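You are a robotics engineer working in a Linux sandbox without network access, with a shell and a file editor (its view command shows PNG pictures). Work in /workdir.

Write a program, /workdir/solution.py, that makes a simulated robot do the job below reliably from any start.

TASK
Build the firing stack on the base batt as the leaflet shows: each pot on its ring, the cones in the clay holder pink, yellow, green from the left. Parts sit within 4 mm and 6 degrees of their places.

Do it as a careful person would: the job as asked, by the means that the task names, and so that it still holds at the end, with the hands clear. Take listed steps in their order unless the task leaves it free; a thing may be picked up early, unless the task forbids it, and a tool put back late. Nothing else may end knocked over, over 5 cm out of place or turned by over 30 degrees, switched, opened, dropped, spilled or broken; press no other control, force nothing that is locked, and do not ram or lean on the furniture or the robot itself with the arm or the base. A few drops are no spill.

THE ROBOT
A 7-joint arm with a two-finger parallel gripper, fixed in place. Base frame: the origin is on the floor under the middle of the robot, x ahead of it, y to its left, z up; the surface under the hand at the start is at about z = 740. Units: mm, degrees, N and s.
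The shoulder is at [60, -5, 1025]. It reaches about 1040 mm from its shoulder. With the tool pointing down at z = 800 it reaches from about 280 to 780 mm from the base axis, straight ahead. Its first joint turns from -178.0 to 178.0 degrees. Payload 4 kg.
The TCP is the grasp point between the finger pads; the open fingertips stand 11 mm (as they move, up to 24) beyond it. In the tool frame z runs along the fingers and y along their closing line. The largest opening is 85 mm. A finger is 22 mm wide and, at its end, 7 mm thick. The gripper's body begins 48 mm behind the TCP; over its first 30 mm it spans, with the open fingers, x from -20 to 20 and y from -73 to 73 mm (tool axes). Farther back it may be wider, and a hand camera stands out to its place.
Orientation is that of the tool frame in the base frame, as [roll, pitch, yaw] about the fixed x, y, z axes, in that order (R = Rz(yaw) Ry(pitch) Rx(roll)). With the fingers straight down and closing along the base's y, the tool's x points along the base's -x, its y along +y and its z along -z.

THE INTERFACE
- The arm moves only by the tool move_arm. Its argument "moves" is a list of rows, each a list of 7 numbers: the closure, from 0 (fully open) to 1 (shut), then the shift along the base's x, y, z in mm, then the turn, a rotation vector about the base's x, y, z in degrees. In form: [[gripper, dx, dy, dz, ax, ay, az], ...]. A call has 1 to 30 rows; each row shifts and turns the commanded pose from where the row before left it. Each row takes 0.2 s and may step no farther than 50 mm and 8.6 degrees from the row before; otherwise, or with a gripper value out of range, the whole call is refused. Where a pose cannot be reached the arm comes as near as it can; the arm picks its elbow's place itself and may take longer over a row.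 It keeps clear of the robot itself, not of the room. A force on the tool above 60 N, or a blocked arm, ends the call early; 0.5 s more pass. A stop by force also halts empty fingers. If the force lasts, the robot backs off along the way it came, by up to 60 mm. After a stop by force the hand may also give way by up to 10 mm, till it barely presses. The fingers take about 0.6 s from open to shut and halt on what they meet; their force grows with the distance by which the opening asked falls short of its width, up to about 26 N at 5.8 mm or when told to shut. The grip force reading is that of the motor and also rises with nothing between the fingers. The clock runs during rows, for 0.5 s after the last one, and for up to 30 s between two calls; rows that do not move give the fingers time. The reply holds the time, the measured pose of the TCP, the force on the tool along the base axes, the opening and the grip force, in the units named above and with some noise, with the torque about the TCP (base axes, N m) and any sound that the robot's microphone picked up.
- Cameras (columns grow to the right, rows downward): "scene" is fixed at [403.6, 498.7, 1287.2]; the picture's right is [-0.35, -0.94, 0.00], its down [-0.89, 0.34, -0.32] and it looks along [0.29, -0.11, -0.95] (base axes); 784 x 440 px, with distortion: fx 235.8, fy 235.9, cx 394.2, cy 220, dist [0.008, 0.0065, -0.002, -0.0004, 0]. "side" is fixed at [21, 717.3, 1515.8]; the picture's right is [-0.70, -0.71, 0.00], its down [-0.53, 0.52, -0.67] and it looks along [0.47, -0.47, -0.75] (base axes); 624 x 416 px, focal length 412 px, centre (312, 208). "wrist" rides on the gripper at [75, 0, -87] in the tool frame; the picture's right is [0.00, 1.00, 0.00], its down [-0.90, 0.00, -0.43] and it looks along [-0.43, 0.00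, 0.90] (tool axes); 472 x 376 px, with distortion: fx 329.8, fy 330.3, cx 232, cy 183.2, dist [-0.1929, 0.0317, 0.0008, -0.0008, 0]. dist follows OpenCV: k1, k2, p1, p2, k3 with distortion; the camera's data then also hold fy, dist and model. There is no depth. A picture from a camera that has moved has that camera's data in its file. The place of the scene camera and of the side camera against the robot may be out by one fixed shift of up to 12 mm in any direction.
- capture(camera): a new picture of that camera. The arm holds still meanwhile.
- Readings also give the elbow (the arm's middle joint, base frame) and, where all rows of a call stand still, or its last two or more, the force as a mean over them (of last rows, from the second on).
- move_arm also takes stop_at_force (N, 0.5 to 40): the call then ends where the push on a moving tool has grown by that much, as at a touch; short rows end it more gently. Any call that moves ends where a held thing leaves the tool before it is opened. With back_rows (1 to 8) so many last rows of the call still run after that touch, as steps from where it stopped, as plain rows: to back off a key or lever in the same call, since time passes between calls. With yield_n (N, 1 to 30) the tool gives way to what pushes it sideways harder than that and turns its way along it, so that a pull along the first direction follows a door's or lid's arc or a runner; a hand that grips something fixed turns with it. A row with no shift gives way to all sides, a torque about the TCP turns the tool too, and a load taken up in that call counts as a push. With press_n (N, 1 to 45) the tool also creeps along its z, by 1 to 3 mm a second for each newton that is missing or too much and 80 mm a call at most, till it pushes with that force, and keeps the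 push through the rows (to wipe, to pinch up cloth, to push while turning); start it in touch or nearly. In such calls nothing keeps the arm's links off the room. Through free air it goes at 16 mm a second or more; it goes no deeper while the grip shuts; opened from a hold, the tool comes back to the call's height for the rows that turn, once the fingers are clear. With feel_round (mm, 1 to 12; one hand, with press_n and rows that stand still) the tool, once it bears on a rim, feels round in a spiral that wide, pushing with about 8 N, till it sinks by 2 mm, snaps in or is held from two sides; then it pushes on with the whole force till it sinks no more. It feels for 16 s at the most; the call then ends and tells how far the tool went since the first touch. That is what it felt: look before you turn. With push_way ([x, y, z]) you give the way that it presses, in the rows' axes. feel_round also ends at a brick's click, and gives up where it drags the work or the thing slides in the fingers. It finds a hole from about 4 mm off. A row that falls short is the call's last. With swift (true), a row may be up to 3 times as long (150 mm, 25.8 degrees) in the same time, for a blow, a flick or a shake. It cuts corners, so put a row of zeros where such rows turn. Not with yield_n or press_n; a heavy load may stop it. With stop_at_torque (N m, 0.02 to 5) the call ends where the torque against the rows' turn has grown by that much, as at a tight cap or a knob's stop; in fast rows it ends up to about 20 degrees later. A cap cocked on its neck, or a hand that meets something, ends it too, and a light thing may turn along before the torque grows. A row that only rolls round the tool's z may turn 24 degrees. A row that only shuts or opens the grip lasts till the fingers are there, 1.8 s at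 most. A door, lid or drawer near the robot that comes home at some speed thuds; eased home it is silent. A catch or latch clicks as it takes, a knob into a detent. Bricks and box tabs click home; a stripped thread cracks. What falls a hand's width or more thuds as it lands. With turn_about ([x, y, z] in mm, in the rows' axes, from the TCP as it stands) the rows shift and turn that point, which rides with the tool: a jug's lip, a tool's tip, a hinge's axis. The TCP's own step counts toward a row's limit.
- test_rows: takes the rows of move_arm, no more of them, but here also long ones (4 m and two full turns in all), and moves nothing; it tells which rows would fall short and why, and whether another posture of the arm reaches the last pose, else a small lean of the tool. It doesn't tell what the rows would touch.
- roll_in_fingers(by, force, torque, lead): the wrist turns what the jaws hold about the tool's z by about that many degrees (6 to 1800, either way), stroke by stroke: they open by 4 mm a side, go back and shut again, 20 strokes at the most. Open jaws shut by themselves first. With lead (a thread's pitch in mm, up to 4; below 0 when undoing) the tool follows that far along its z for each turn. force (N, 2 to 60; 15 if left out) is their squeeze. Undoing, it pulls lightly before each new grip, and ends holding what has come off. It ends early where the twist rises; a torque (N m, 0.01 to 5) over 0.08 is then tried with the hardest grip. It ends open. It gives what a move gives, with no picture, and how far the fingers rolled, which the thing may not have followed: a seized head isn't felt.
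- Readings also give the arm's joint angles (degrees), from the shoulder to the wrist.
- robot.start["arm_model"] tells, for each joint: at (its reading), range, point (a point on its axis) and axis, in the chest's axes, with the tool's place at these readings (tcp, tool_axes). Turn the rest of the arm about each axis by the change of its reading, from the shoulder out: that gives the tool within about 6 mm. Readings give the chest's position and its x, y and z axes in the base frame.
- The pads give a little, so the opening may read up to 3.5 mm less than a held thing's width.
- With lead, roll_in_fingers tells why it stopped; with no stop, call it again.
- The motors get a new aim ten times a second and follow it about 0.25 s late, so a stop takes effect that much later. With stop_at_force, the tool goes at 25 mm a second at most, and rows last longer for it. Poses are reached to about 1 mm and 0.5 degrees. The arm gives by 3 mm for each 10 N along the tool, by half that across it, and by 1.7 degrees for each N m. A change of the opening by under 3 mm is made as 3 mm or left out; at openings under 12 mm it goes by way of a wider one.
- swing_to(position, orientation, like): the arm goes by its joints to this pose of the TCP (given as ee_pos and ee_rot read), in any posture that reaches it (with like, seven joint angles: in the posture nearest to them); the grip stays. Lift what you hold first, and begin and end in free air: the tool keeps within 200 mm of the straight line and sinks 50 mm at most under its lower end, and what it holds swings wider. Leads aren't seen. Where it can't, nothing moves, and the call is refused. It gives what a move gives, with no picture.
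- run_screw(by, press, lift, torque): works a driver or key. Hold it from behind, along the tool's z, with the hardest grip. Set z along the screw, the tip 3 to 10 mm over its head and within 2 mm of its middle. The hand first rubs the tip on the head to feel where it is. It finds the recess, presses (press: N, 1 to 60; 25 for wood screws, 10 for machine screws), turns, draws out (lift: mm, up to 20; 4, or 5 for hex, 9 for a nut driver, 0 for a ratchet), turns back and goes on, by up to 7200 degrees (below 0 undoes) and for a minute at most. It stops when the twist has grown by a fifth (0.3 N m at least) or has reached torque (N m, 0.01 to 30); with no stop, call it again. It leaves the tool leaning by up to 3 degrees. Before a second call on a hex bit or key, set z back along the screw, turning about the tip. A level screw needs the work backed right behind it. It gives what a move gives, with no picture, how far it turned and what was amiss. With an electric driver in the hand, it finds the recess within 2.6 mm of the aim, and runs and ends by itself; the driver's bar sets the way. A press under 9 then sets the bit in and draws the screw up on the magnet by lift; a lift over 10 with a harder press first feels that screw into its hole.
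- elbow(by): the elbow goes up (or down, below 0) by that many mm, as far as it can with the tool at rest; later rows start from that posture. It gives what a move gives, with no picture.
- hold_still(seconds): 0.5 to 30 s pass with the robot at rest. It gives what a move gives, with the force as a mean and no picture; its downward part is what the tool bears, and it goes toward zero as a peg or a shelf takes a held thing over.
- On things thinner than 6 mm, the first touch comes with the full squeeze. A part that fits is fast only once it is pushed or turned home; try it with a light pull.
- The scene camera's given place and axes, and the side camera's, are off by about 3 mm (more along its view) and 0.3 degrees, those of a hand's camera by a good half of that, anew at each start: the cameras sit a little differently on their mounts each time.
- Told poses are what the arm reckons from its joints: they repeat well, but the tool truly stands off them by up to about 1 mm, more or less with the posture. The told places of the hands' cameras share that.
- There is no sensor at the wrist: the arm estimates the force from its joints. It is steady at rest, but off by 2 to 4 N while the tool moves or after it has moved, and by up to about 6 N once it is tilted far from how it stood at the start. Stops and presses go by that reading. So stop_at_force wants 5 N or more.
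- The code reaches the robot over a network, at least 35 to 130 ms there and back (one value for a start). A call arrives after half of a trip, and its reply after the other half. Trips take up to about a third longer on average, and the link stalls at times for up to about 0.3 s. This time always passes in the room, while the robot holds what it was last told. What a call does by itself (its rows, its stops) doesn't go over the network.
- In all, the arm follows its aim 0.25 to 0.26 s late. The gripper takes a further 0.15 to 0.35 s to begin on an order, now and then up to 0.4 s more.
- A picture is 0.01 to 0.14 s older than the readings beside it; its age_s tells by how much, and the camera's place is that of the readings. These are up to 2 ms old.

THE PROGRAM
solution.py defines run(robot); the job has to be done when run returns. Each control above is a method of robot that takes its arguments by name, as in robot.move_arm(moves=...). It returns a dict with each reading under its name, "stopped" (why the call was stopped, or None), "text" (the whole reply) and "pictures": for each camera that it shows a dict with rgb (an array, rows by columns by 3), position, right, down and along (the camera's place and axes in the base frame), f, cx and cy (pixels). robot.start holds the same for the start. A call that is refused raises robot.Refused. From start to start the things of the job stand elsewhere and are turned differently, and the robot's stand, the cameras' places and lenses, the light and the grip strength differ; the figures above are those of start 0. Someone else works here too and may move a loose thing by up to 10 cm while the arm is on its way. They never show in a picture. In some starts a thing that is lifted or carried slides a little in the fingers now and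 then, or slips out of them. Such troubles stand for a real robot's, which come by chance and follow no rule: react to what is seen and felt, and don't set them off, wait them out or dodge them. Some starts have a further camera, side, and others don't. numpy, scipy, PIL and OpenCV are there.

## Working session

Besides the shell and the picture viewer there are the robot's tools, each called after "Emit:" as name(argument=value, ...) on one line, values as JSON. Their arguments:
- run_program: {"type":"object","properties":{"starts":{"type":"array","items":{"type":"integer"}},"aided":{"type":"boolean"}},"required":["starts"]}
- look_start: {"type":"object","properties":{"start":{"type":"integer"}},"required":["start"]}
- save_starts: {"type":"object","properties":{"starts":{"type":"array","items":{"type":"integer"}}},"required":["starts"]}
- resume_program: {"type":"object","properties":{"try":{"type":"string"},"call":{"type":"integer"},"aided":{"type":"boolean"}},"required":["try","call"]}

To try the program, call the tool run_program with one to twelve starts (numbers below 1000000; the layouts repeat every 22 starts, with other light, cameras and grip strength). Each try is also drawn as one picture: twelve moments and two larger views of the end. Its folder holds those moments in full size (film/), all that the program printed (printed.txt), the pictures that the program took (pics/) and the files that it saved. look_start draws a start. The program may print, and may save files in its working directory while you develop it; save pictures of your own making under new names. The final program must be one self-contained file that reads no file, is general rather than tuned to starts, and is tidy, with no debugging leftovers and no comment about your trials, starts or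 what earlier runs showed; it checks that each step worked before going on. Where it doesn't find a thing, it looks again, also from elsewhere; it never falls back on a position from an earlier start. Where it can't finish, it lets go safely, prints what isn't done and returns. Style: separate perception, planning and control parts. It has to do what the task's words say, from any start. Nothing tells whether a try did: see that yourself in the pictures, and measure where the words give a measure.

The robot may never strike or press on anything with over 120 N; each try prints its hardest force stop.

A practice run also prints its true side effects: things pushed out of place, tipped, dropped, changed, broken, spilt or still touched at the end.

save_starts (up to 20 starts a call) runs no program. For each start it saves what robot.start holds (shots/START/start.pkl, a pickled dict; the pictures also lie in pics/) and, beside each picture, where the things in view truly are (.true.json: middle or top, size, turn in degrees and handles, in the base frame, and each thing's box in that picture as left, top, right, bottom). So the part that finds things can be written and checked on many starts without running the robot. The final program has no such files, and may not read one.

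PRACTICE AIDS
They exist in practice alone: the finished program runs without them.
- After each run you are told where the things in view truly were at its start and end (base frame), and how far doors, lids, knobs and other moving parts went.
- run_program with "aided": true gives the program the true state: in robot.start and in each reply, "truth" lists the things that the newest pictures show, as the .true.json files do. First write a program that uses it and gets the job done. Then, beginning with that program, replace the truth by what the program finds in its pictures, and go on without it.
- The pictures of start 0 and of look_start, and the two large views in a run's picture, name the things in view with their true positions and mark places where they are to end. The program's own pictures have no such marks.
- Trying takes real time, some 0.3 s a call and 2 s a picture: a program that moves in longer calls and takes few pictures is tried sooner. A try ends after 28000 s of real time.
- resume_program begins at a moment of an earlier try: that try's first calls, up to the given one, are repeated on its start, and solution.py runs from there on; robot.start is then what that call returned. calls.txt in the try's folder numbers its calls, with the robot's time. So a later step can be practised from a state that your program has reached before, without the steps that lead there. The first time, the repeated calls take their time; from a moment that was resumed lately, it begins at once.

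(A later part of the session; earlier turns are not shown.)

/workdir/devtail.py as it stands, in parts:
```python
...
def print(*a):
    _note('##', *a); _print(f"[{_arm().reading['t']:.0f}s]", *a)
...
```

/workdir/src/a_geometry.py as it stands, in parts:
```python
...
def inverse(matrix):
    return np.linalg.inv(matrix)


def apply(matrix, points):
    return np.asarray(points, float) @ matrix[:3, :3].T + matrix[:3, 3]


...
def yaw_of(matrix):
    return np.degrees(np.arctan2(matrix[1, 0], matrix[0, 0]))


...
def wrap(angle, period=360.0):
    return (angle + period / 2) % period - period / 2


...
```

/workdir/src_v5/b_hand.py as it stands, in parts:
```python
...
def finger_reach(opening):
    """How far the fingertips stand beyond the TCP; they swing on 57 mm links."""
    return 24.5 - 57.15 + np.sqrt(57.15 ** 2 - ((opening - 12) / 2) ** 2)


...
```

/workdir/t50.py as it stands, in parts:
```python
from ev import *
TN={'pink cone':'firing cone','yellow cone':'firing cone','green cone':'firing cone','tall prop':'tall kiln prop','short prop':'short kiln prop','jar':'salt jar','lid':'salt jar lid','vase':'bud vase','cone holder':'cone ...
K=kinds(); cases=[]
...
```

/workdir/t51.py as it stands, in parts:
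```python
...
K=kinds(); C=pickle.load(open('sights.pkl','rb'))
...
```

View /workdir/v/a.png

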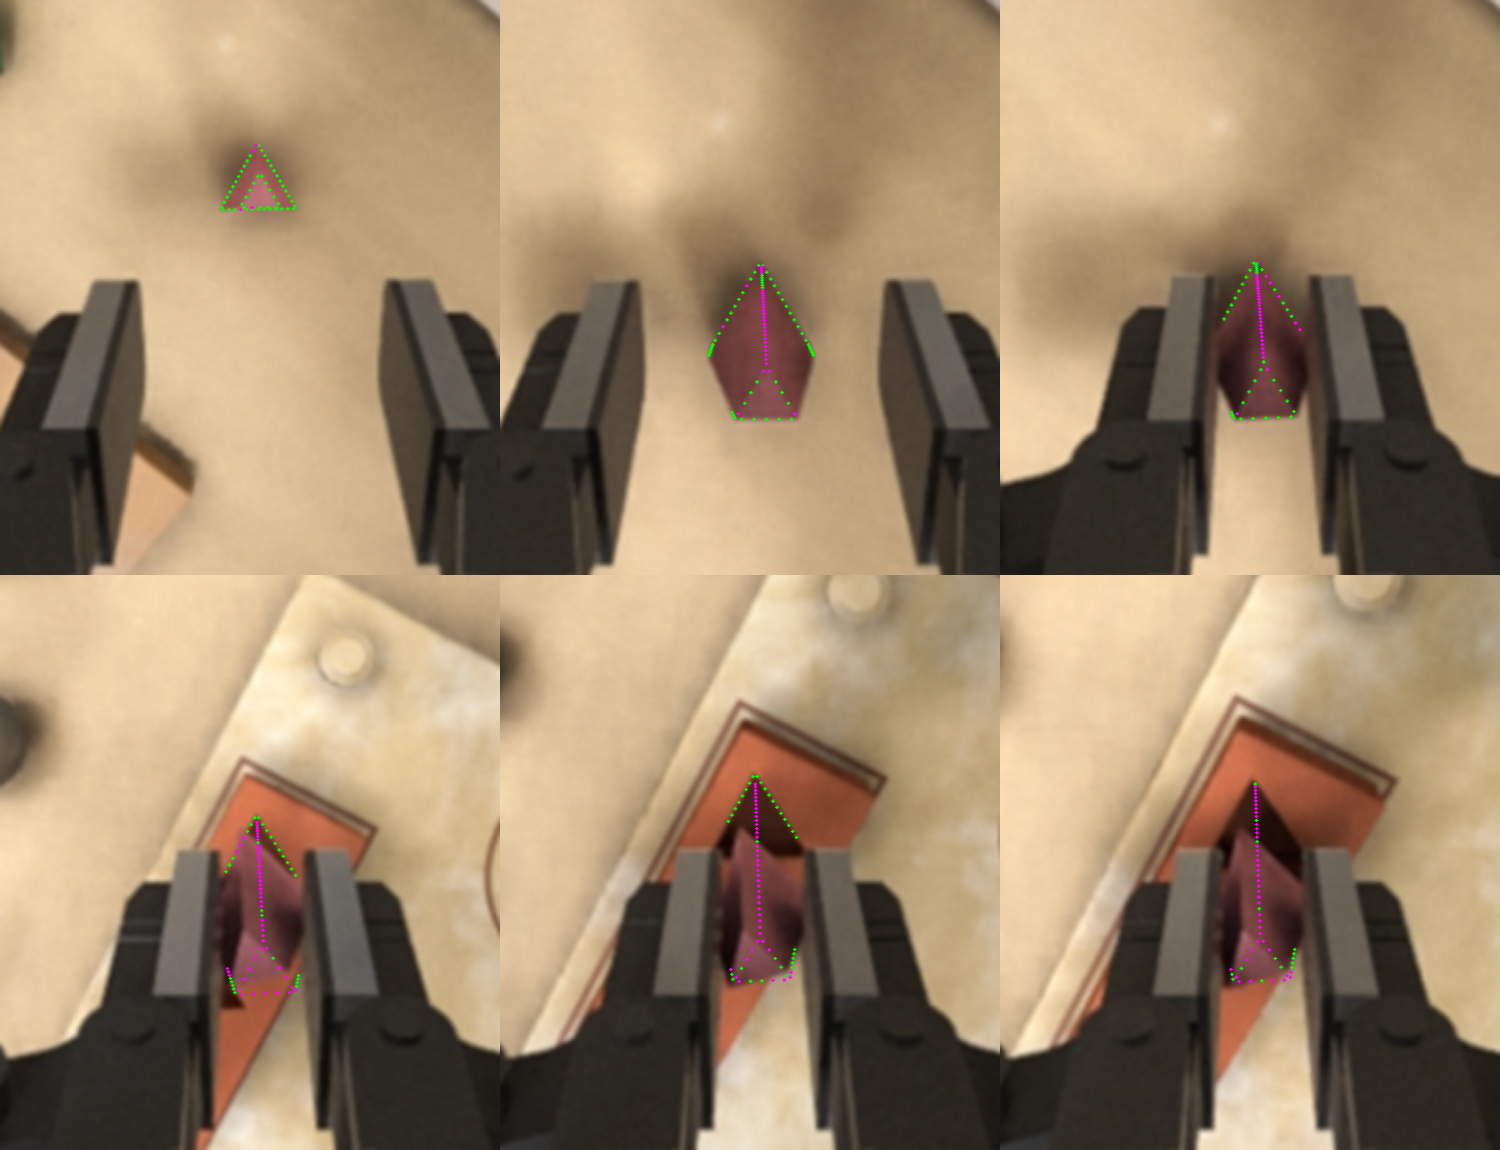

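```bash
cd /workdir && python3 t50.py 019 020 021 022 023 024 025 031 032 033 034 035 036 > /dev/null; cat > t53.py <<'E'
from t51 import *
def span(kind,P,tool,w):
    p=apply(inverse(tool)@P,kind.shape.surface); m=(np.abs(p[:,0])<11)&(p[:,2]<finger_reach(w))
    return np.ptp(p[m,1]) if m.any() else 0
D=[]
for c in C:
    if c['kind'][-4:]!='cone' or not c['first']: continue
    e=c['entry']; t=min([t for t in e['truth'] if t['name']=='firing cone'],key=lambda t:np.linalg.norm(np.array(t['centre'])-c['truth'][0]))
    tw=wrap(t['yaw']-yaw_of(c['before']),120); d=span(K[c['kind']],c['before'],e['tool'],e['opening'])-e['opening']
    if abs(tw)>4 or c['s']<.5 or abs(d-.5)>.7: print(c['run'],c['view'],c['kind'],f"twist {tw:.0f} tilt {t['tilt']} e0",c['e0'].round(1),f"s {c['s']:.2f} w {e['opening']} pred-w {d:.1f}")
    D.append((tw,d,c['s']))
D=np.array(D); print(len(D),np.median(D,0),np.percentile(D,[5,25,75,95],axis=0))
E
python3 t53.py
```

```text
020_start37 49 yellow cone twist -7 tilt 0 e0 [-0.9  0.2  3. ] s 0.14 w 12.8 pred-w 0.7
023_start32 25 pink cone twist -0 tilt 1 e0 [-1.1  1.8  0.1] s 0.47 w 15.9 pred-w 0.5
025_start2200 34 yellow cone twist 0 tilt 1 e0 [-1.1 -0.2  0.1] s 0.41 w 14.0 pred-w 0.2
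025_start2209 31 yellow cone twist 0 tilt 0 e0 [-1.5  0.1  0.5] s 0.84 w 15.8 pred-w -0.5
031_start4409 30 yellow cone twist -1 tilt 0 e0 [-0.9 -0.2 -0.4] s 0.85 w 16.0 pred-w -0.3
031_start770009 31 yellow cone twist -1 tilt 0 e0 [-0.4 -1.  -0.5] s 0.80 w 16.1 pred-w -0.2
031_start770013 25 pink cone twist -1 tilt 3 e0 [-1.6  0.9  0.2] s 0.45 w 16.0 pred-w 0.4
032_start2203 153 yellow cone twist -7 tilt 1 e0 [-0.2 -0.6  2.4] s 0.80 w 15.2 pred-w 1.2
032_start2203 158 green cone twist -3 tilt 1 e0 [0.7 0.6 2.2] s 0.49 w 15.6 pred-w 0.8
033_start3303 45 pink cone twist -0 tilt 1 e0 [-1.  -1.   0.4] s 0.75 w 12.0 pred-w 1.5
033_start3308 73 green cone twist 0 tilt 0 e0 [-0.8  0.1 -2.2] s 0.89 w 13.5 pred-w -0.4
035_start1100 45 green cone twist -1 tilt 1 e0 [-0.9 -1.1  0.3] s 0.48 w 15.6 pred-w 0.4
035_start1102 38 green cone twist -6 tilt 1 e0 [-0.8 -1.3  2.4] s 0.29 w 14.8 pred-w 1.6
035_start1104 26 pink cone twist -1 tilt 7 e0 [-0.9  0.3  2.2] s 0.41 w 15.6 pred-w 0.4
035_start1104 128 yellow cone twist -1 tilt 3 e0 [-1.1  0.1  0.6] s 0.42 w 13.2 pred-w 0.7
035_start1109 31 yellow cone twist -5 tilt 1 e0 [-1.8 -0.3  2.3] s 0.83 w 15.1 pred-w 0.6
035_start1109 38 green cone twist 8 tilt 1 e0 [-0.9 -1.   3.2] s 0.23 w 14.9 pred-w 1.5
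036_start1102 24 pink cone twist 14 tilt 1 e0 [ 0.2 -2.7  1.5] s 0.34 w 14.8 pred-w 1.6
257 [-0.08  0.44  0.79] [[-1.23  0.03  0.52]
 [-0.53  0.34  0.71]
 [ 0.22  0.58  0.88]
 [ 0.99  0.91  0.93]]
```

```bash
cd /workdir && wc -l src/*.py && cat build.sh && cat runs/036_start1112/notes.txt | head -120
```

```text
  244 src/a_geometry.py
   38 src/b_hand.py
  158 src/b_parts.py
   98 src/c_view.py
  160 src/c_xfit.py
  293 src/c_yfind.py
   70 src/d_kinematics.py
  268 src/e_planner.py
   86 src/f_arm.py
  513 src/g_builder.py
 1928 total
#!/bin/bash
cd /workdir; python3 - "$1" <<'PY'
import glob,sys
s='\n\n'.join(open(f).read().rstrip('\n')+'\n' for f in sorted(glob.glob('src/*.py')))
if sys.argv[1]!='final': s+=open('devtail.py').read()
compile(s,'solution.py','exec'); open('solution.py','w').write(s); print(s.count('\n'),'lines')
PY
  25.2 v8     move STOP None left (-27.3 -58.4 -0.3) F (0.5 -1.5 0.3) w 85.3  q (-176 -51 -91 52 -56 112 123)
  26.0 v8     move STOP None left (-26.2 -55.8 -1.1) F (0.7 -1.4 -1.9) w 85.3  q (-175 -50 -91 53 -56 112 123)
  26.9 v9     move STOP None left (-156.7 -214.0 -1.0) F (2.2 -1.6 0.7) w 85.3  q (-176 -51 -91 53 -56 112 123)
  27.7 v9     move STOP None left (-155.1 -211.9 -0.7) F (0.6 -1.2 -0.9) w 85.3  q (-175 -50 -91 54 -56 111 124)
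  28.8 v10    move STOP None left (-155.1 -210.0 -1.2) F (2.7 -2.8 -0.9) w 85.3  q (-175 -49 -93 53 -54 110 120)
  29.8 v10    move STOP None left (-153.8 -207.4 -2.4) F (0.6 -3.1 -1.1) w 85.3  q (-175 -50 -90 54 -56 110 118)
  31.1 v11    move STOP None left (-23.0 -47.0 -2.0) F (0.0 -0.1 -0.4) w 85.3  q (-176 -49 -94 54 -52 108 105)
  32.5 v11    move STOP None left (-21.3 -44.7 -3.4) F (0.8 0.1 -1.0) w 85.3  q (-175 -48 -94 54 -52 108 89)
  46.1 v15  survey 22 table 740.3 zoom 0.9972 lacking [] spots 246 [17s cpu]
  62.0 v16    track approach cone holder ok s0.91 d (-0.1 1.4 0.1) (0.0 0.0 -0.2)
  66.0 v17    track take cone holder ok s0.83 d (0.1 -0.1 0.1) (0.0 0.0 0.0)
  67.7 v18    track take cone holder ok s0.84 d (-0.3 -0.5 -0.0) (-0.0 0.4 -0.2)
  69.5 v18  take cone holder w 32.0 cost 2.8 lean 0 polar (3 592 796 158) q (-149 -77 -96 71 -76 89 20) 
  73.7 v19    held cone holder s0.91 d (-0.1 -0.1 -0.2) (-0.1 -0.1 0.1) w 32.0
  73.7 v19    stack ok s0.76 d (0.6 0.2 0.1) (0.0 -0.0 -0.0)
  75.4 v20    held cone holder s0.88 d (0.0 0.0 0.0) (-0.0 -0.0 0.0) w 32.0
  75.4 v20    stack ok s0.64 d (0.3 -0.2 0.1) (-0.0 -0.0 0.1)
  77.5 v20    move STOP stopped in row 7: the force on the tool changed  left (-0.7 0.2 -7.2) F (-0.1 -1.0 1.5) w 32.0 
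  77.5 v21    held cone holder s0.88 d (-0.0 -0.1 -0.2) (-0.2 -0.2 0.0) w 32.0
  77.5 v21    stack ok s0.60 d (0.1 -0.0 -0.0) (0.0 -0.0 -0.1)
  77.5 v21  seat True 
  80.4 v22    stack ok s0.84 d (-0.2 0.3 0.1) (0.0 0.0 0.0)
  80.4 v22    track build cone holder ok s0.92 d (-0.3 0.4 -0.5) (-0.2 0.0 -0.1)
  80.4 v22  build holder (0.2 0.7 0.4)(0.4 -0.5 -0.1) 
  85.2 v23    track approach pink cone ok s0.88 d (-0.1 -1.0 0.1) (-0.0 0.0 0.1)
  89.1 v24    track take pink cone ok s0.76 d (-0.2 0.4 0.2) (-0.0 0.0 -0.1)
  90.4 v25    track take pink cone ok s0.66 d (0.1 -0.2 0.0) (-0.3 -0.0 0.3)
  92.2 v25  take pink cone w 15.6 cost 0.2 lean 0 polar (14 607 814 112) q (-140 -78 -90 66 -80 95 -29) 
  95.0 v26    held pink cone s0.62 d (0.1 -0.0 0.1) (-0.1 -0.2 -0.1) w 15.6
  95.0 v26    stack ok s0.86 d (-0.4 -0.0 -0.0) (-0.0 -0.0 -0.0)
  95.0 v26    track locate cone holder ok s0.89 d (-0.1 0.2 -0.0) (0.0 -0.0 0.1)
  97.0 v27    held pink cone s0.63 d (0.2 -0.0 0.1) (0.0 -0.1 -0.3) w 15.6
  97.0 v27    stack ok s0.84 d (0.2 -0.2 0.0) (0.0 0.0 0.0)
  97.0 v27    track locate cone holder ok s0.86 d (-0.2 0.0 -0.1) (0.0 0.0 0.2)
 100.4 v27    move STOP stopped in row 13: the force on the tool changed left (-0.1 0.1 -6.9) F (1.9 0.7 2.5) w 15.6 
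 100.4 v28    held pink cone s0.48 d (0.0 0.0 0.1) (0.0 0.1 0.3) w 15.6
 100.4 v28    stack ok s0.77 d (-0.2 0.1 0.3) (0.0 -0.0 0.0)
 100.4 v28    track locate cone holder ok s0.76 d (0.0 -0.1 -0.0) (0.0 0.0 -0.1)
 100.4 v28  seat True 
 103.7 v29    stack ok s0.83 d (0.3 -0.3 -0.2) (-0.0 -0.0 -0.0)
 103.7 v29    track locate cone holder ok s0.81 d (0.0 -0.0 -0.1) (0.0 -0.0 -0.1)
 103.7 v29    track build pink cone ok s0.76 d (0.2 -0.3 0.2) (0.3 0.5 0.2)
 103.7 v29  build pink cone (-0.2 0.0 1.2)(0.0 -0.6 1.1) 
 108.3 v30    track approach yellow cone ok s0.84 d (-0.1 -1.6 0.0) (0.0 0.0 -1.5)
 112.4 v31    track take yellow cone ok s0.79 d (-0.3 -0.1 0.2) (0.0 0.0 0.3)
 113.9 v32    track take yellow cone ok s0.68 d (-0.2 0.1 0.0) (0.6 1.1 0.1)
 115.7 v32  take yellow cone w 13.5 cost 1.3 lean 0 polar (16 680 823 232) q (-149 -74 -109 40 -65 91 74) 
 119.7 v33    held yellow cone s0.64 d (-0.2 0.4 -0.1) (0.8 -1.3 1.2) w 13.5
 119.7 v33    stack ok s0.78 d (0.4 0.3 0.0) (0.0 0.0 0.1)
 119.7 v33    track locate cone holder ok s0.86 d (0.2 -0.1 0.2) (-0.0 -0.0 -0.2)
 121.6 v34    held yellow cone s0.78 d (-0.0 0.0 -0.0) (0.1 -0.0 0.0) w 13.5
 121.6 v34    stack ok s0.79 d (-0.1 0.2 0.0) (0.0 -0.0 -0.0)
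 121.6 v34    track locate cone holder ok s0.79 d (0.0 0.1 0.1) (0.0 -0.0 -0.0)
 124.8 v34    move STOP stopped in row 12: the force on the tool changed left (-0.4 -0.3 -6.7) F (0.9 -1.9 1.2) w 13.5 
 124.8 v35    held yellow cone s0.67 d (0.1 -0.2 -0.0) (-0.1 -0.1 -0.0) w 13.5
 124.8 v35    stack ok s0.77 d (0.2 -0.1 0.1) (-0.0 0.0 -0.1)
 124.8 v35    track locate cone holder ok s0.77 d (-0.0 -0.0 0.1) (0.0 -0.0 0.0)
 124.8 v35  seat True 
 127.9 v36    stack ok s0.80 d (-0.1 -0.0 -0.2) (0.0 -0.0 0.0)
 127.9 v36    track locate cone holder ok s0.83 d (-0.1 0.0 0.1) (0.0 0.0 -0.1)
 127.9 v36    track build yellow cone ok s0.67 d (0.3 -1.2 -0.3) (-0.6 0.0 -0.3)
 127.9 v36  build yellow cone (-1.3 0.5 0.3)(0.7 0.6 -0.4) 
 132.7 v37    track approach green cone ok s0.91 d (-0.9 -0.9 0.0) (-0.0 0.0 -0.4)
 136.7 v38    track take green cone ok s0.81 d (-0.2 0.1 0.1) (0.0 -0.0 -0.0)
 138.2 v39    track take green cone ok s0.82 d (0.0 0.2 0.0) (0.6 0.1 0.1)
 140.0 v39  take green cone w 13.5 cost 1.8 lean 0 polar (12 679 823 206) q (-152 -76 -103 41 -71 93 50) 
 145.3 v40    held green cone s0.90 d (0.1 0.0 0.1) (0.1 -0.1 -0.3) w 13.5
 145.3 v40    stack ok s0.85 d (-0.1 0.6 -0.3) (-0.0 -0.0 0.0)
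 145.3 v40    track locate cone holder ok s0.83 d (-0.1 0.0 -0.0) (0.0 0.0 0.2)
 147.3 v41    held green cone s0.87 d (0.0 -0.1 0.1) (-0.0 0.0 -0.0) w 13.5
 147.3 v41    stack ok s0.81 d (-0.1 -0.0 0.2) (0.0 -0.0 -0.0)
 147.3 v41    track locate cone holder ok s0.66 d (0.6 -0.2 -0.0) (0.0 -0.0 -0.8)
 150.7 v41    move STOP stopped in row 13: the force on the tool changed left (0.2 0.2 -6.0) F (1.0 -2.4 0.7) w 13.5 
 150.7 v42    held green cone s0.84 d (-0.1 0.2 0.0) (0.4 0.1 0.0) w 13.5
 150.7 v42    stack ok s0.77 d (0.0 0.0 0.0) (-0.0 0.0 0.0)
 150.7 v42    track locate cone holder ok s0.60 d (0.3 -0.4 -0.0) (0.0 -0.0 0.2)
 150.7 v42  seat True 
 153.6 v43    stack ok s0.79 d (-0.2 -0.2 -0.3) (0.0 0.0 -0.0)
 153.6 v43    track locate cone holder ok s0.76 d (0.3 0.5 0.1) (0.0 -0.0 0.6)
 153.6 v43    track build green cone ok s0.88 d (-0.4 -0.1 0.0) (0.3 0.6 0.0)
 153.6 v43  build green cone (0.1 -1.5 0.3)(-0.8 0.6 -0.5) 
 161.6 v45    stack ok s0.70 d (0.2 -0.8 -0.0) (-0.0 -0.0 -0.0)
 161.6 v45    track inspect green cone ok s0.98 d (-0.3 0.2 0.1) (-0.0 0.0 -0.3)
 161.6 v45    track inspect yellow cone ok s0.76 d (-0.2 0.3 0.3) (0.1 -0.0 1.6)
 161.6 v45    track inspect pink cone ok s0.70 d (-0.1 -0.2 -0.0) (-0.3 0.1 -0.2)
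 161.6 v45    track inspect cone holder ok s0.78 d (-0.7 0.2 -0.5) (0.5 -0.0 -0.1)
 161.6 v45  inspect open 14 green cone (0.5 -0.1 1.3)(-0.8 0.0 -1.2) yellow cone (-1.1 -0.0 1.3)(1.0 0.8 1.2) pink cone (-0.9 0.3 1.2)(0.8 -0.2 0.5) holder (0.2 0.1 0.1)(0.4 0.1 0.2) 
 165.4 v46    track approach jar ok s0.87 d (-0.1 0.2 0.2) (-0.0 0.0 -0.1)
 169.3 v47    track take jar ok s0.77 d (-0.0 0.2 0.3) (-0.0 -0.0 -0.0)
 171.2 v48    track take jar ok s0.68 d (0.0 -0.1 0.1) (-0.2 -0.0 -0.0)
 172.9 v48  take jar w 50.4 cost 0.0 lean 0 polar (37 492 802 173) q (-111 -56 -118 95 -55 64 39) 
 175.0 v49    held jar s0.69 d (0.0 0.0 0.1) (0.0 -0.0 -0.0) w 50.4
 175.0 v49    stack ok s0.79 d (-0.5 0.5 0.9) (0.0 -0.0 0.0)
 176.8 v50    held jar s0.57 d (0.1 0.0 0.1) (0.1 -0.0 0.0) w 50.4
 176.8 v50    stack ok s0.72 d (0.1 -0.4 -0.1) (0.0 0.0 0.1)
 179.1 v50    move STOP stopped in row 7: the force on the tool changed  left (-0.5 0.2 -6.9) F (0.5 -1.5 -0.3) w 50.4 
 179.1 v51    held jar s0.63 d (-0.0 0.0 -0.0) (-0.1 0.0 0.0) w 50.4
 179.1 v51    stack ok s0.70 d (-0.0 0.0 0.1) (0.0 0.0 -0.1)
 179.1 v51  seat True 
 182.3 v52    stack ok s0.76 d (-0.0 -0.2 -0.4) (-0.0 -0.0 -0.0)
 182.3 v52    track build jar ok s0.80 d (0.2 -0.0 -0.3) (0.1 -0.1 0.0)
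 182.3 v52  build jar (0.5 0.1 0.8)(-0.0 0.0 0.0) 
 187.1 v52    move STOP None left (-51.0 -36.5 -1.5) F (2.0 0.3 0.7) w 72.8  q (-175 -65 -86 111 -66 85 68)
 187.9 v52    move STOP None left (-51.1 -36.7 -1.3) F (1.4 0.0 0.3) w 72.8  q (-175 -65 -86 111 -66 84 68)
 189.2 v52    move STOP None left (-51.1 -36.7 -1.2) F (2.6 -0.6 -0.3) w 72.8  q (-175 -65 -86 111 -66 84 69)
 189.9 v52    move STOP None left (-50.4 -35.7 -1.4) F (1.1 -0.9 0.0) w 72.8  q (-175 -65 -86 111 -66 84 69)
 191.1 v52    move STOP None left (-51.3 -35.1 -2.6) F (2.1 -1.0 -0.8) w 72.8  q (-175 -65 -86 111 -66 85 71)
 191.9 v52    move STOP None left (-50.4 -34.0 -2.3) F (2.5 -0.9 1.1) w 72.8  q (-176 -65 -86 111 -66 84 72)
 193.3 v52    move STOP None left (-50.3 -33.2 -3.2) F (2.1 -1.3 1.0) w 72.8  q (-175 -65 -86 111 -66 84 69)
 194.3 v52    move STOP None left (-50.3 -31.8 -4.0) F (1.0 -1.0 0.1) w 72.8  q (-175 -65 -86 111 -66 84 67)
 195.6 v52    move STOP None left (-50.6 -30.4 -4.2) F (0.9 -1.0 0.9) w 72.8  q (-176 -64 -87 111 -66 83 70)
 196.6 v52    move STOP None left (-50.7 -30.2 -5.2) F (-0.2 -0.3 -1.8) w 72.8  q (-175 -64 -87 112 -66 82 74)
 196.6 v52  ## Setback: the vase does not stay in place.
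 206.7 v54    stack ok s0.77 d (0.3 0.1 -0.8) (-0.0 0.0 0.0)
 206.7 v54    track inspect jar ok s0.87 d (0.0 0.0 0.0) (0.1 -0.1 -0.0)
 206.7 v54    track inspect green cone ok s0.95 d (-0.2 0.0 0.0) (-0.0 0.1 0.4)
 206.7 v54    track inspect yellow cone ok s0.80 d (-0.1 -0.1 0.2) (0.0 0.2 0.9)
 206.7 v54    track inspect pink cone ok s0.75 d (0.0 -0.2 -0.1) (-0.1 -0.0 1.3)
 206.7 v54    track inspect cone holder ok s0.80 d (-0.3 0.2 -0.3) (0.3 0.1 0.0)
 206.7 v54  inspect open 13 jar (0.7 0.4 0.9)(0.1 -0.0 0.0) green cone (0.6 -0.0 1.7)(-0.8 -0.3 -0.6) yellow cone (-1.4 0.2 1.8)(1.3 0.8 2.4) pink cone (-1.0 0.6 1.2)(1.0 0.1 2.6) holder (-0.0 0.1 -0.1)(0.3 0.3 -0.0) 
```

```bash
cd /workdir && cat src/a_geometry.py src/b_hand.py src/b_parts.py
```

```text
"""Builds the firing stack on the base batt, part by part, as the leaflet shows.

Every part has a small solid model. Perception fits these models to the hand camera's pictures,
planning picks grasps and paths that the arm reaches without touching anything, and control
carries each part over, feels it home and looks whether it sits right. Units: mm, degrees, N.
"""
import collections
import contextlib
import functools
import itertools
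from dataclasses import dataclass, replace

import cv2
import numpy as np
from scipy.spatial.transform import Rotation

# ======================================================================================
# Geometry
# ======================================================================================

UP = np.array([0.0, 0.0, 1.0])


def pose(position=(0, 0, 0), turn=(0, 0, 0)):
    """A 4x4 transform from a position and a rotation vector."""
    matrix = np.eye(4)
    matrix[:3, :3] = cv2.Rodrigues(np.radians(np.array(turn, float)))[0]
    matrix[:3, 3] = position
    return matrix


def upright(x, y, z, yaw=0.0):
    return pose((x, y, z), (0, 0, yaw))


def inverse(matrix):
    return np.linalg.inv(matrix)


def apply(matrix, points):
    return np.asarray(points, float) @ matrix[:3, :3].T + matrix[:3, 3]


def shifted(matrix, shift):
    result = matrix.copy()
    result[:3, 3] += shift
    return result


def turned(matrix, pivot, turn):
    return pose(pivot, turn) @ pose(-pivot) @ matrix


def turn_of(matrix):
    return Rotation.from_matrix(matrix[:3, :3]).as_rotvec(degrees=True)


def between(start, end, fraction):
    result = pose(turn=turn_of(end @ inverse(start)) * fraction) @ start
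    result[:3, 3] = start[:3, 3] + (end[:3, 3] - start[:3, 3]) * fraction
    return result


def yaw_of(matrix):
    return np.degrees(np.arctan2(matrix[1, 0], matrix[0, 0]))


def angle_between(a, b):
    return np.degrees(np.arccos(np.clip(np.dot(a, b), -1, 1)))


def tilt_of(matrix):
    return angle_between(matrix[:3, 2], UP)


def wrap(angle, period=360.0):
    return (angle + period / 2) % period - period / 2


def unit(vectors):
    return vectors / np.maximum(np.linalg.norm(vectors, axis=-1, keepdims=True), 1e-9)


def heading(yaw):
    return np.array([np.cos(np.radians(yaw)), np.sin(np.radians(yaw)), 0.0])


def rectangle(width, depth, chamfer=0.0):
    x, y, c = width / 2, depth / 2, chamfer
    if not c:
        return np.array([(x, -y), (x, y), (-x, y), (-x, -y)], float)
    return np.array([(x, c - y), (x, y - c), (x - c, y), (c - x, y),
                     (-x, y - c), (-x, c - y), (c - x, -y), (x - c, -y)], float)


TRIANGLE = np.array([heading(a)[:2] for a in (90, 210, 330)]) / np.sqrt(3)  # side 1, tip to +y


def edge_samples(points, tangents, first, second, painted=False):
    """Rows of: point, direction, the normals of the two faces that meet there, painted flag."""
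    count = len(points)
    columns = [np.broadcast_to(c, (count, 3)) for c in (points, tangents, first, second)]
    return np.column_stack(columns + [np.full(count, float(painted))])


class Loft:
    """A convex outline (a unit circle if None) that is scaled along z by (z, scale) levels."""

    def __init__(self, levels, outline=None, at=(0, 0), spacing=2.5):
        self.z, self.scale = np.array(levels, float).T
        self.outline, self.at, self.spacing = outline, np.array([*at, 0.0]), spacing
        self.slopes = np.diff(self.scale) / np.maximum(np.diff(self.z), 1e-6)
        if outline is not None:
            self.sides = np.roll(outline, -1, 0) - outline
            self.normals = unit(self.sides[:, ::-1] * (1, -1))
            self.offsets = (self.normals * outline).sum(1)

    def gap(self, points):
        """Roughly the distance of each point from the solid; below zero inside."""
        local = points - self.at
        z = local[..., 2]
        scale = np.interp(z, self.z, self.scale)
        if self.outline is None:
            side = np.hypot(local[..., 0], local[..., 1]) - scale
        else:
            side = (local[..., :2] @ self.normals.T - scale[..., None] * self.offsets).max(-1)
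        end = np.maximum(self.z[0] - z, z - self.z[-1])
        return np.where((side > 0) & (end > 0), np.hypot(side, end), np.maximum(side, end))

    def ring(self, level):
        """Points round one level, their outward directions and their unscaled offsets."""
        scale = self.scale[level]
        if self.outline is None:
            count = max(16, int(2 * np.pi * scale / self.spacing))
            outward = np.array([heading(a)[:2] for a in np.arange(count) * 360 / count])
            flat, offsets = outward * scale, np.ones(count)
        else:
            counts = np.round(np.linalg.norm(self.sides, axis=1) * scale / self.spacing).astype(int)
            side = np.repeat(np.arange(len(counts)), counts)
            along = np.concatenate([(np.arange(n) + 0.5) / max(n, 1) for n in counts])
            flat = (self.outline[side] + self.sides[side] * along[:, None]) * scale
            outward, offsets = self.normals[side], self.offsets[side]
        points = np.column_stack([flat, np.full(len(flat), self.z[level])]) + self.at
        return points, np.column_stack([outward, np.zeros(len(flat))]), offsets

    def wall(self, band, outward, offsets):
        """Normals of the wall between two levels, or of an end face."""
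        if band < 0 or band >= len(self.slopes):
            return -UP if band < 0 else UP
        return unit(outward - np.multiply.outer(offsets, UP) * self.slopes[band])

    def heights(self, band):
        count = int(round((self.z[band + 1] - self.z[band]) / self.spacing))
        return self.z[band] + (np.arange(count) + 0.5) / max(count, 1) * np.diff(self.z)[band]

    def edges(self):
        found = []
        for level in range(len(self.z)):
            points, outward, offsets = self.ring(level)
            found.append(edge_samples(points, np.cross(UP, outward), self.wall(level - 1, outward, offsets),
                                      self.wall(level, outward, offsets)))
        if self.outline is not None:
            normals = np.column_stack([self.normals, np.zeros(len(self.normals))])
            for band, corner in itertools.product(range(len(self.slopes)), range(len(normals))):
                walls = self.wall(band, normals, self.offsets)
                found.append(self.rib(band, self.outline[corner], walls[corner - 1], walls[corner]))
        return np.vstack(found)

    def rib(self, band, direction, first, second):
        z = self.heights(band)
        points = np.column_stack([np.outer(np.interp(z, self.z, self.scale), direction), z]) + self.at
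        return edge_samples(points, unit(np.append(direction * self.slopes[band], 1.0)), first, second)

    def limbs(self, eye):
        """Where the line of sight grazes a round wall."""
        found = [np.zeros((0, 13))]
        if self.outline is not None:
            return found[0]
        local = eye - self.at
        for band, slope in enumerate(self.slopes):
            cosine = (self.scale[band] + slope * (local[2] - self.z[band])) / (np.hypot(*local[:2]) + 1e-9)
            if abs(cosine) < 0.98:
                for sign in (1, -1):
                    outward = heading(np.degrees(np.arctan2(local[1], local[0]) + sign * np.arccos(cosine)))
                    normal, sight = self.wall(band, outward, 1.0), 0.2 * unit(local)
                    found.append(self.rib(band, outward[:2], normal + sight, normal - sight))
        return np.vstack(found)

    def mouth(self, painted=False):
        """The top rim, as the edge of a hollow or as a painted line."""
        points, outward, _ = self.ring(-1)
        return edge_samples(points, np.cross(UP, outward), UP, UP if painted else -outward, painted)


class Shape:
    """Solids less hollows, with painted lines; the origin is the middle of the underside."""

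    def __init__(self, solids, hollows=(), lines=()):
        self.solids, self.hollows = solids, hollows
        self.fixed = np.vstack([s.edges() for s in solids] + [h.mouth() for h in hollows]
                               + [line.mouth(painted=True) for line in lines])
        self.surface = np.vstack([s.edges()[:, :3] for s in solids])
        self.box = np.array([self.surface.min(0), self.surface.max(0)])
        self.height = self.box[1, 2]
        self.radius = np.linalg.norm(self.surface[:, :2], axis=1).max()
        self.middle = self.height / 2 * UP
        self.bound = np.hypot(self.radius, self.height / 2)

    def gap(self, points):
        gap = np.min([s.gap(points) for s in self.solids], axis=0)
        for hollow in self.hollows:
            depth = np.minimum(points[..., 2], (hollow.z[0] + hollow.z[-1]) / 2)
            gap = np.maximum(gap, -hollow.gap(np.concatenate([points[..., :2], depth[..., None]], -1)))
        return gap

    def core(self):
        """A few hundred points that fill the solid evenly."""
        points = np.random.default_rng(0).uniform(*self.box, (900, 3))
        return points[self.gap(points) < 0]

    def hides(self, points, eye):
        """Which of the points (in the shape's frame) this shape hides from the eye."""
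        sight = unit(eye - points)
        bounds = (self.box[:, None] - points) / np.where(np.abs(sight) < 1e-9, 1e-9, sight)
        enter, leave = np.maximum(bounds.min(0).max(1), 1.0), bounds.max(0).min(1)
        hidden = enter < leave
        if hidden.any():
            steps = np.linspace(enter[hidden], leave[hidden], int((leave - enter).max() / 2.5) + 3).T
            rays = points[hidden, None] + sight[hidden, None] * steps[..., None]
            hidden[hidden] = (self.gap(rays) < -0.3).any(1)
        return hidden

    def outline(self, eye):
        """The edge samples that show from the eye."""
        samples = np.vstack([self.fixed] + [s.limbs(eye) for s in self.solids])
        sight = unit(eye - samples[:, :3])
        first, second = ((samples[:, i:i + 3] * sight).sum(1) > 0 for i in (6, 9))
        sharp = (samples[:, 6:9] * samples[:, 9:12]).sum(1) < 0.6
        shows = (first != second) | (first & (sharp | (samples[:, 12] > 0)))
        shows &= np.abs((samples[:, 3:6] * sight).sum(1)) < 0.97
        samples = samples[shows]
        return samples[~self.hides(samples[:, :3], eye)]

# ======================================================================================
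# Models: the hand
# ======================================================================================

FULL_OPENING = 85.0
CAMERA_MOUNT = pose((75, 0, -87), (0, -25.5, 0)) @ pose(turn=(0, 0, 90))


def finger_reach(opening):
    """How far the fingertips stand beyond the TCP; they swing on 57 mm links."""
    return 24.5 - 57.15 + np.sqrt(57.15 ** 2 - ((opening - 12) / 2) ** 2)


def bar(start, end, half_thickness, half_width, spacing):
    """Surface points of a box that runs between two (y, z) places of the tool frame."""
    start, end = np.array([0, *start], float), np.array([0, *end], float)
    half_axes = np.array([(half_width, 0, 0), np.cross((half_thickness, 0, 0), unit(end - start)), (end - start) / 2])
    ticks = [np.linspace(-1, 1, int(np.ceil(2 * np.linalg.norm(axis) / spacing)) + 1) for axis in half_axes]
    grid = np.stack(np.meshgrid(*ticks), -1).reshape(-1, 3)
    return (start + end) / 2 + grid[np.abs(grid).max(1) == 1] @ half_axes


@functools.lru_cache(maxsize=None)
def finger_links(opening):
    """The convex pieces of both fingers as point clouds; the two pads come first."""
    y, z = opening / 2, finger_reach(opening)
    pieces = [bar((y + 3.6, z), (y + 3.6, z - 38), 3.6, 11, 4),
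              bar((y + 8, z - 8), (y + 15, z - 48), 6, 8, 5),
              bar((y + 9, z - 43), (11, -86), 7, 19.5, 8),
              bar((y + 2, z - 46), (y + 33, z - 51), 8, 13.5, 8),
              bar((y + 26, z - 48), (61, -96), 8, 13.5, 8)]
    return [piece * (1, side, 1) for piece in pieces for side in (1, -1)]


HAND_BODY = np.vstack([bar((0, -76), (0, -200), 42, 38, 14),
                       bar((0, -78), (0, -124), 17, 21, 10) + (80, 0, 0),
                       bar((0, -78), (0, -126), 20, 11, 10) - (49, 0, 0),
                       bar((0, -165), (0, -205), 45, 25, 15) + (66, 0, 0)])
# ======================================================================================
# Models: the parts and the leaflet's steps
# ======================================================================================

TABLE_HEIGHT = 740.0
PEGS = [(-83, -57), (83, -57), (0, 58)]
RINGS = [(-66.2, 24.2), (66.2, 24.2)]
HOLDER_PLACE = (0, -49.2)
SOCKETS = [(-30, -3.1), (0, -3.1), (30, -3.1)]


@dataclass(eq=False)
class Kind:
    """What a sort of part looks like and where it is gripped."""
    name: str
    shape: Shape
    tint: tuple               # log red over green and green over blue, against the table
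    brightness: tuple         # range of log brightness, against the table
    period: int = 0           # the turn after which it looks the same; 0 for round things
    raised: float = 0.0       # how high its stand holds it over the table
    grip_width: float = 0.0
    grip_heights: tuple = ()  # where the fingertips may be, best first
    grip_yaws: tuple = tuple(range(0, 360, 15))
    grip_rolls: tuple = (0,)  # sideways leans, for a part that cannot be gripped from just any side
    tips: tuple = ()          # the tilts in which it can lie once it has fallen over

    def resting(self, tilt):
        """Its pose when it rests on a level top with this tilt, with its middle over the origin."""
        tipped = pose(turn=(tilt, 0, 0)) @ pose(-self.shape.middle)
        return shifted(tipped, -apply(tipped, self.shape.surface)[:, 2].min() * UP)

    def twins(self, place):
        """The poses in which it fills the same place."""
        return [place @ upright(0, 0, 0, turn) for turn in range(0, 360, self.period or 15)]

    def nearest_twin(self, place, actual):
        turn = yaw_of(inverse(place) @ actual)
        return place @ upright(0, 0, 0, turn - wrap(turn, self.period) if self.period else turn)


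@dataclass(eq=False)
class Part:
    kind: Kind
    pose: np.ndarray

    @property
    def middle(self):
        return apply(self.pose, self.kind.shape.middle)

    @property
    def surface(self):
        return apply(self.pose, self.kind.shape.surface)

    @property
    def fallen(self):
        return bool(self.kind.tips) and tilt_of(self.pose) > 45

    def gap(self, points):
        return self.kind.shape.gap(apply(inverse(self.pose), points))


def agrees(kind, actual, place, shift, turn, height=4.0):
    """Whether a part's pose is within these limits of a place."""
    place = kind.nearest_twin(place, actual)
    offset = actual[:3, 3] - place[:3, 3]
    return (np.linalg.norm(offset[:2]) < shift and abs(offset[2]) < height
            and np.linalg.norm(turn_of(inverse(place) @ actual)) < turn)


def pot(levels, bore, floor=5):
    return Shape([Loft(levels)], [Loft([(floor, bore), (levels[-1][0], bore)])])


def prop(length):
    peg = Loft([(length, 6.5), (length + 14, 6.5), (length + 16, 4.7)], spacing=1.5)
    return Shape([Loft([(0, 13.5), (length, 13.5)], spacing=2), peg])


def slab(width, depth, height, at=(0, 0), chamfer=0.0, floor=0.0):
    return Loft([(floor, 1), (height, 1)], rectangle(width, depth, chamfer), at, spacing=3)


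def rings(height):
    return [Loft([(0, 28), (height, 28)], at=at) for at in RINGS]


BATT_SHAPE = Shape([slab(200, 150, 16)] + [Loft([(16, 6), (22.5, 6), (24, 4.5)], at=at) for at in PEGS],
                   lines=rings(17.2) + [slab(101, 37, 17.2, HOLDER_PLACE)])
SHELF_SHAPE = Shape([slab(200, 150, 8)], [Loft([(-1, 8.2), (8, 8.2)], at=at, spacing=1.5) for at in PEGS]
                    + [slab(24, 48, 8, (x, 0), chamfer=2, floor=-1) for x in (-22, 22)], rings(9.2))
STAND_SHAPE = Shape([slab(16, 120, 18, (x, 1)) for x in (-60, 60)] + [slab(104, 16, 18, (0, -47))])
HOLDER_SHAPE = Shape([slab(96, 32, 14)], [Loft([(5, 22.1), (14, 22.1)], TRIANGLE, at, 1.5) for at in SOCKETS])
RACK_SHAPE = Shape([slab(124, 44, 12)], [Loft([(-1, 12), (12, 12)], at=(x, 0)) for x in (-40, 0, 40)])
CONE_SHAPE = Shape([Loft([(0, 18.6), (9.6, 19.5), (58, 7.85)], TRIANGLE, spacing=1.5)])
DISH_SHAPE = Shape([Loft([(0, 26.5), (2, 28), (11, 28)])], [Loft([(5, 22), (9, 22)]), Loft([(9, 22), (11, 24)])])
LID_SHAPE = Shape([Loft([(0, 18.5), (2, 20), (7, 20)]), Loft([(7, 27), (10, 27)]),
                   Loft([(10, 7), (24, 9), (27, 7)], spacing=1.5)])
JAR_SHAPE = pot([(0, 22), (4.5, 26), (42, 26)], 22)
VASE_SHAPE = pot([(0, 18), (12.3, 25), (42, 25), (54.7, 13.5), (66, 15)], 10.9)
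BOWL_SHAPE = pot([(0, 16), (6, 17.5), (14.4, 26), (36, 28)], 24.1, floor=8)
CUP_SHAPE = pot([(0, 17.6), (5, 21), (38.7, 23)], 18.9)

DARK, MIDDLING, LIGHT = (-1.1, -0.2), (-1.0, 0.05), (-0.15, 0.6)
BATT = Kind("batt", BATT_SHAPE, (-0.05, -0.08), LIGHT, period=360)
RACK = Kind("cone rack", RACK_SHAPE, (0.13, 0.15), MIDDLING, period=180)
STAND = Kind("shelf stand", STAND_SHAPE, (0.13, 0.15), MIDDLING, period=360)
SHELF = Kind("shelf", SHELF_SHAPE, (-0.05, -0.08), LIGHT, period=360, raised=18,
             grip_width=20, grip_heights=(-3, 2.5), grip_yaws=(90, 270))
HOLDER = Kind("cone holder", HOLDER_SHAPE, (0.43, 0.1), MIDDLING, period=360,
              grip_width=32, grip_heights=(3,), grip_yaws=(0, 180), grip_rolls=(0, 7, -7, 13, -13))
CONES = [Kind(name + " cone", CONE_SHAPE, tint, MIDDLING, period=120,
              grip_width=17, grip_heights=(22, 30), grip_yaws=tuple(range(30, 360, 60)), tips=(94,))
         for name, tint in (("pink", (0.37, -0.25)), ("yellow", (0.06, 0.7)), ("green", (-0.53, 0.07)))]
JAR = Kind("jar", JAR_SHAPE, (-0.4, -0.4), MIDDLING, grip_width=52, grip_heights=(12, 22, 30), tips=(90, 180))
LID = Kind("lid", LID_SHAPE, (-0.54, -0.48), MIDDLING, grip_width=18, grip_heights=(13,))
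VASE = Kind("vase", VASE_SHAPE, (-0.42, 0.02), MIDDLING, grip_width=50, grip_heights=(22, 30), tips=(90,))
BOWL = Kind("bowl", BOWL_SHAPE, (0.4, -0.02), MIDDLING, grip_width=56, grip_heights=(15, 22), tips=(85, 55, 180))
CUP = Kind("cup", CUP_SHAPE, (0.06, 0.42), MIDDLING, grip_width=46, grip_heights=(12, 20, 28), tips=(87, 180))
DISH = Kind("dish", DISH_SHAPE, (-0.08, -0.15), LIGHT, grip_width=56, grip_heights=(3,))
TALL_PROP = Kind("tall prop", prop(78), (0.13, 0.05), DARK, grip_width=27, grip_heights=(50, 60), tips=(90,))
SHORT_PROP = Kind("short prop", prop(50), (-0.09, -0.17), DARK, grip_width=27, grip_heights=(24, 34), tips=(90,))

LOOSE_THINGS = [SHELF, SHELF, HOLDER, RACK, LID, JAR, VASE, BOWL, CUP, DISH,
                *[TALL_PROP] * 3, *[SHORT_PROP] * 3, *CONES]


@dataclass(eq=False)
class Step:
    """One part of the leaflet and its place in the frame of an earlier part."""
    name: str
    kind: Kind
    base: str
    place: tuple
    entry: float = 0.0   # how far it sinks onto a peg or into a socket
    follow: float = 0.5  # how much of its base's error it takes over
    leeway: float = 2.1  # how far off it may be set down at the first try

    @property
    def on_batt(self):
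        """Its place in the batt's frame."""
        return sum((step.on_batt for step in STEPS if step.name == self.base), np.array(self.place, float))


CORNERS = ("left", "right", "back")
STEPS = [
    Step("holder", HOLDER, "batt", (*HOLDER_PLACE, 16), leeway=1.4),
    *[Step(kind.name, kind, "holder", (*socket, 5), 9, follow=1, leeway=2.5) for kind, socket in zip(CONES, SOCKETS)],
    Step("jar", JAR, "batt", (*RINGS[0], 16)),
    Step("vase", VASE, "batt", (*RINGS[1], 16)),
    Step("lid", LID, "jar", (0, 0, 35), 7),
    *[Step(corner + " tall prop", TALL_PROP, "batt", (*peg, 16), 8) for corner, peg in zip(CORNERS, PEGS)],
    Step("lower shelf", SHELF, "batt", (0, 0, 94), 16),
    Step("dish", DISH, "lower shelf", (*RINGS[0], 8)),
    Step("cup", CUP, "lower shelf", (*RINGS[1], 8)),
    Step("bowl", BOWL, "dish", (0, 0, 5), 6),
    *[Step(corner + " short prop", SHORT_PROP, corner + " tall prop", (0, 0, 86), 8) for corner in CORNERS],
    Step("top shelf", SHELF, "batt", (0, 0, 152), 16),
]
```

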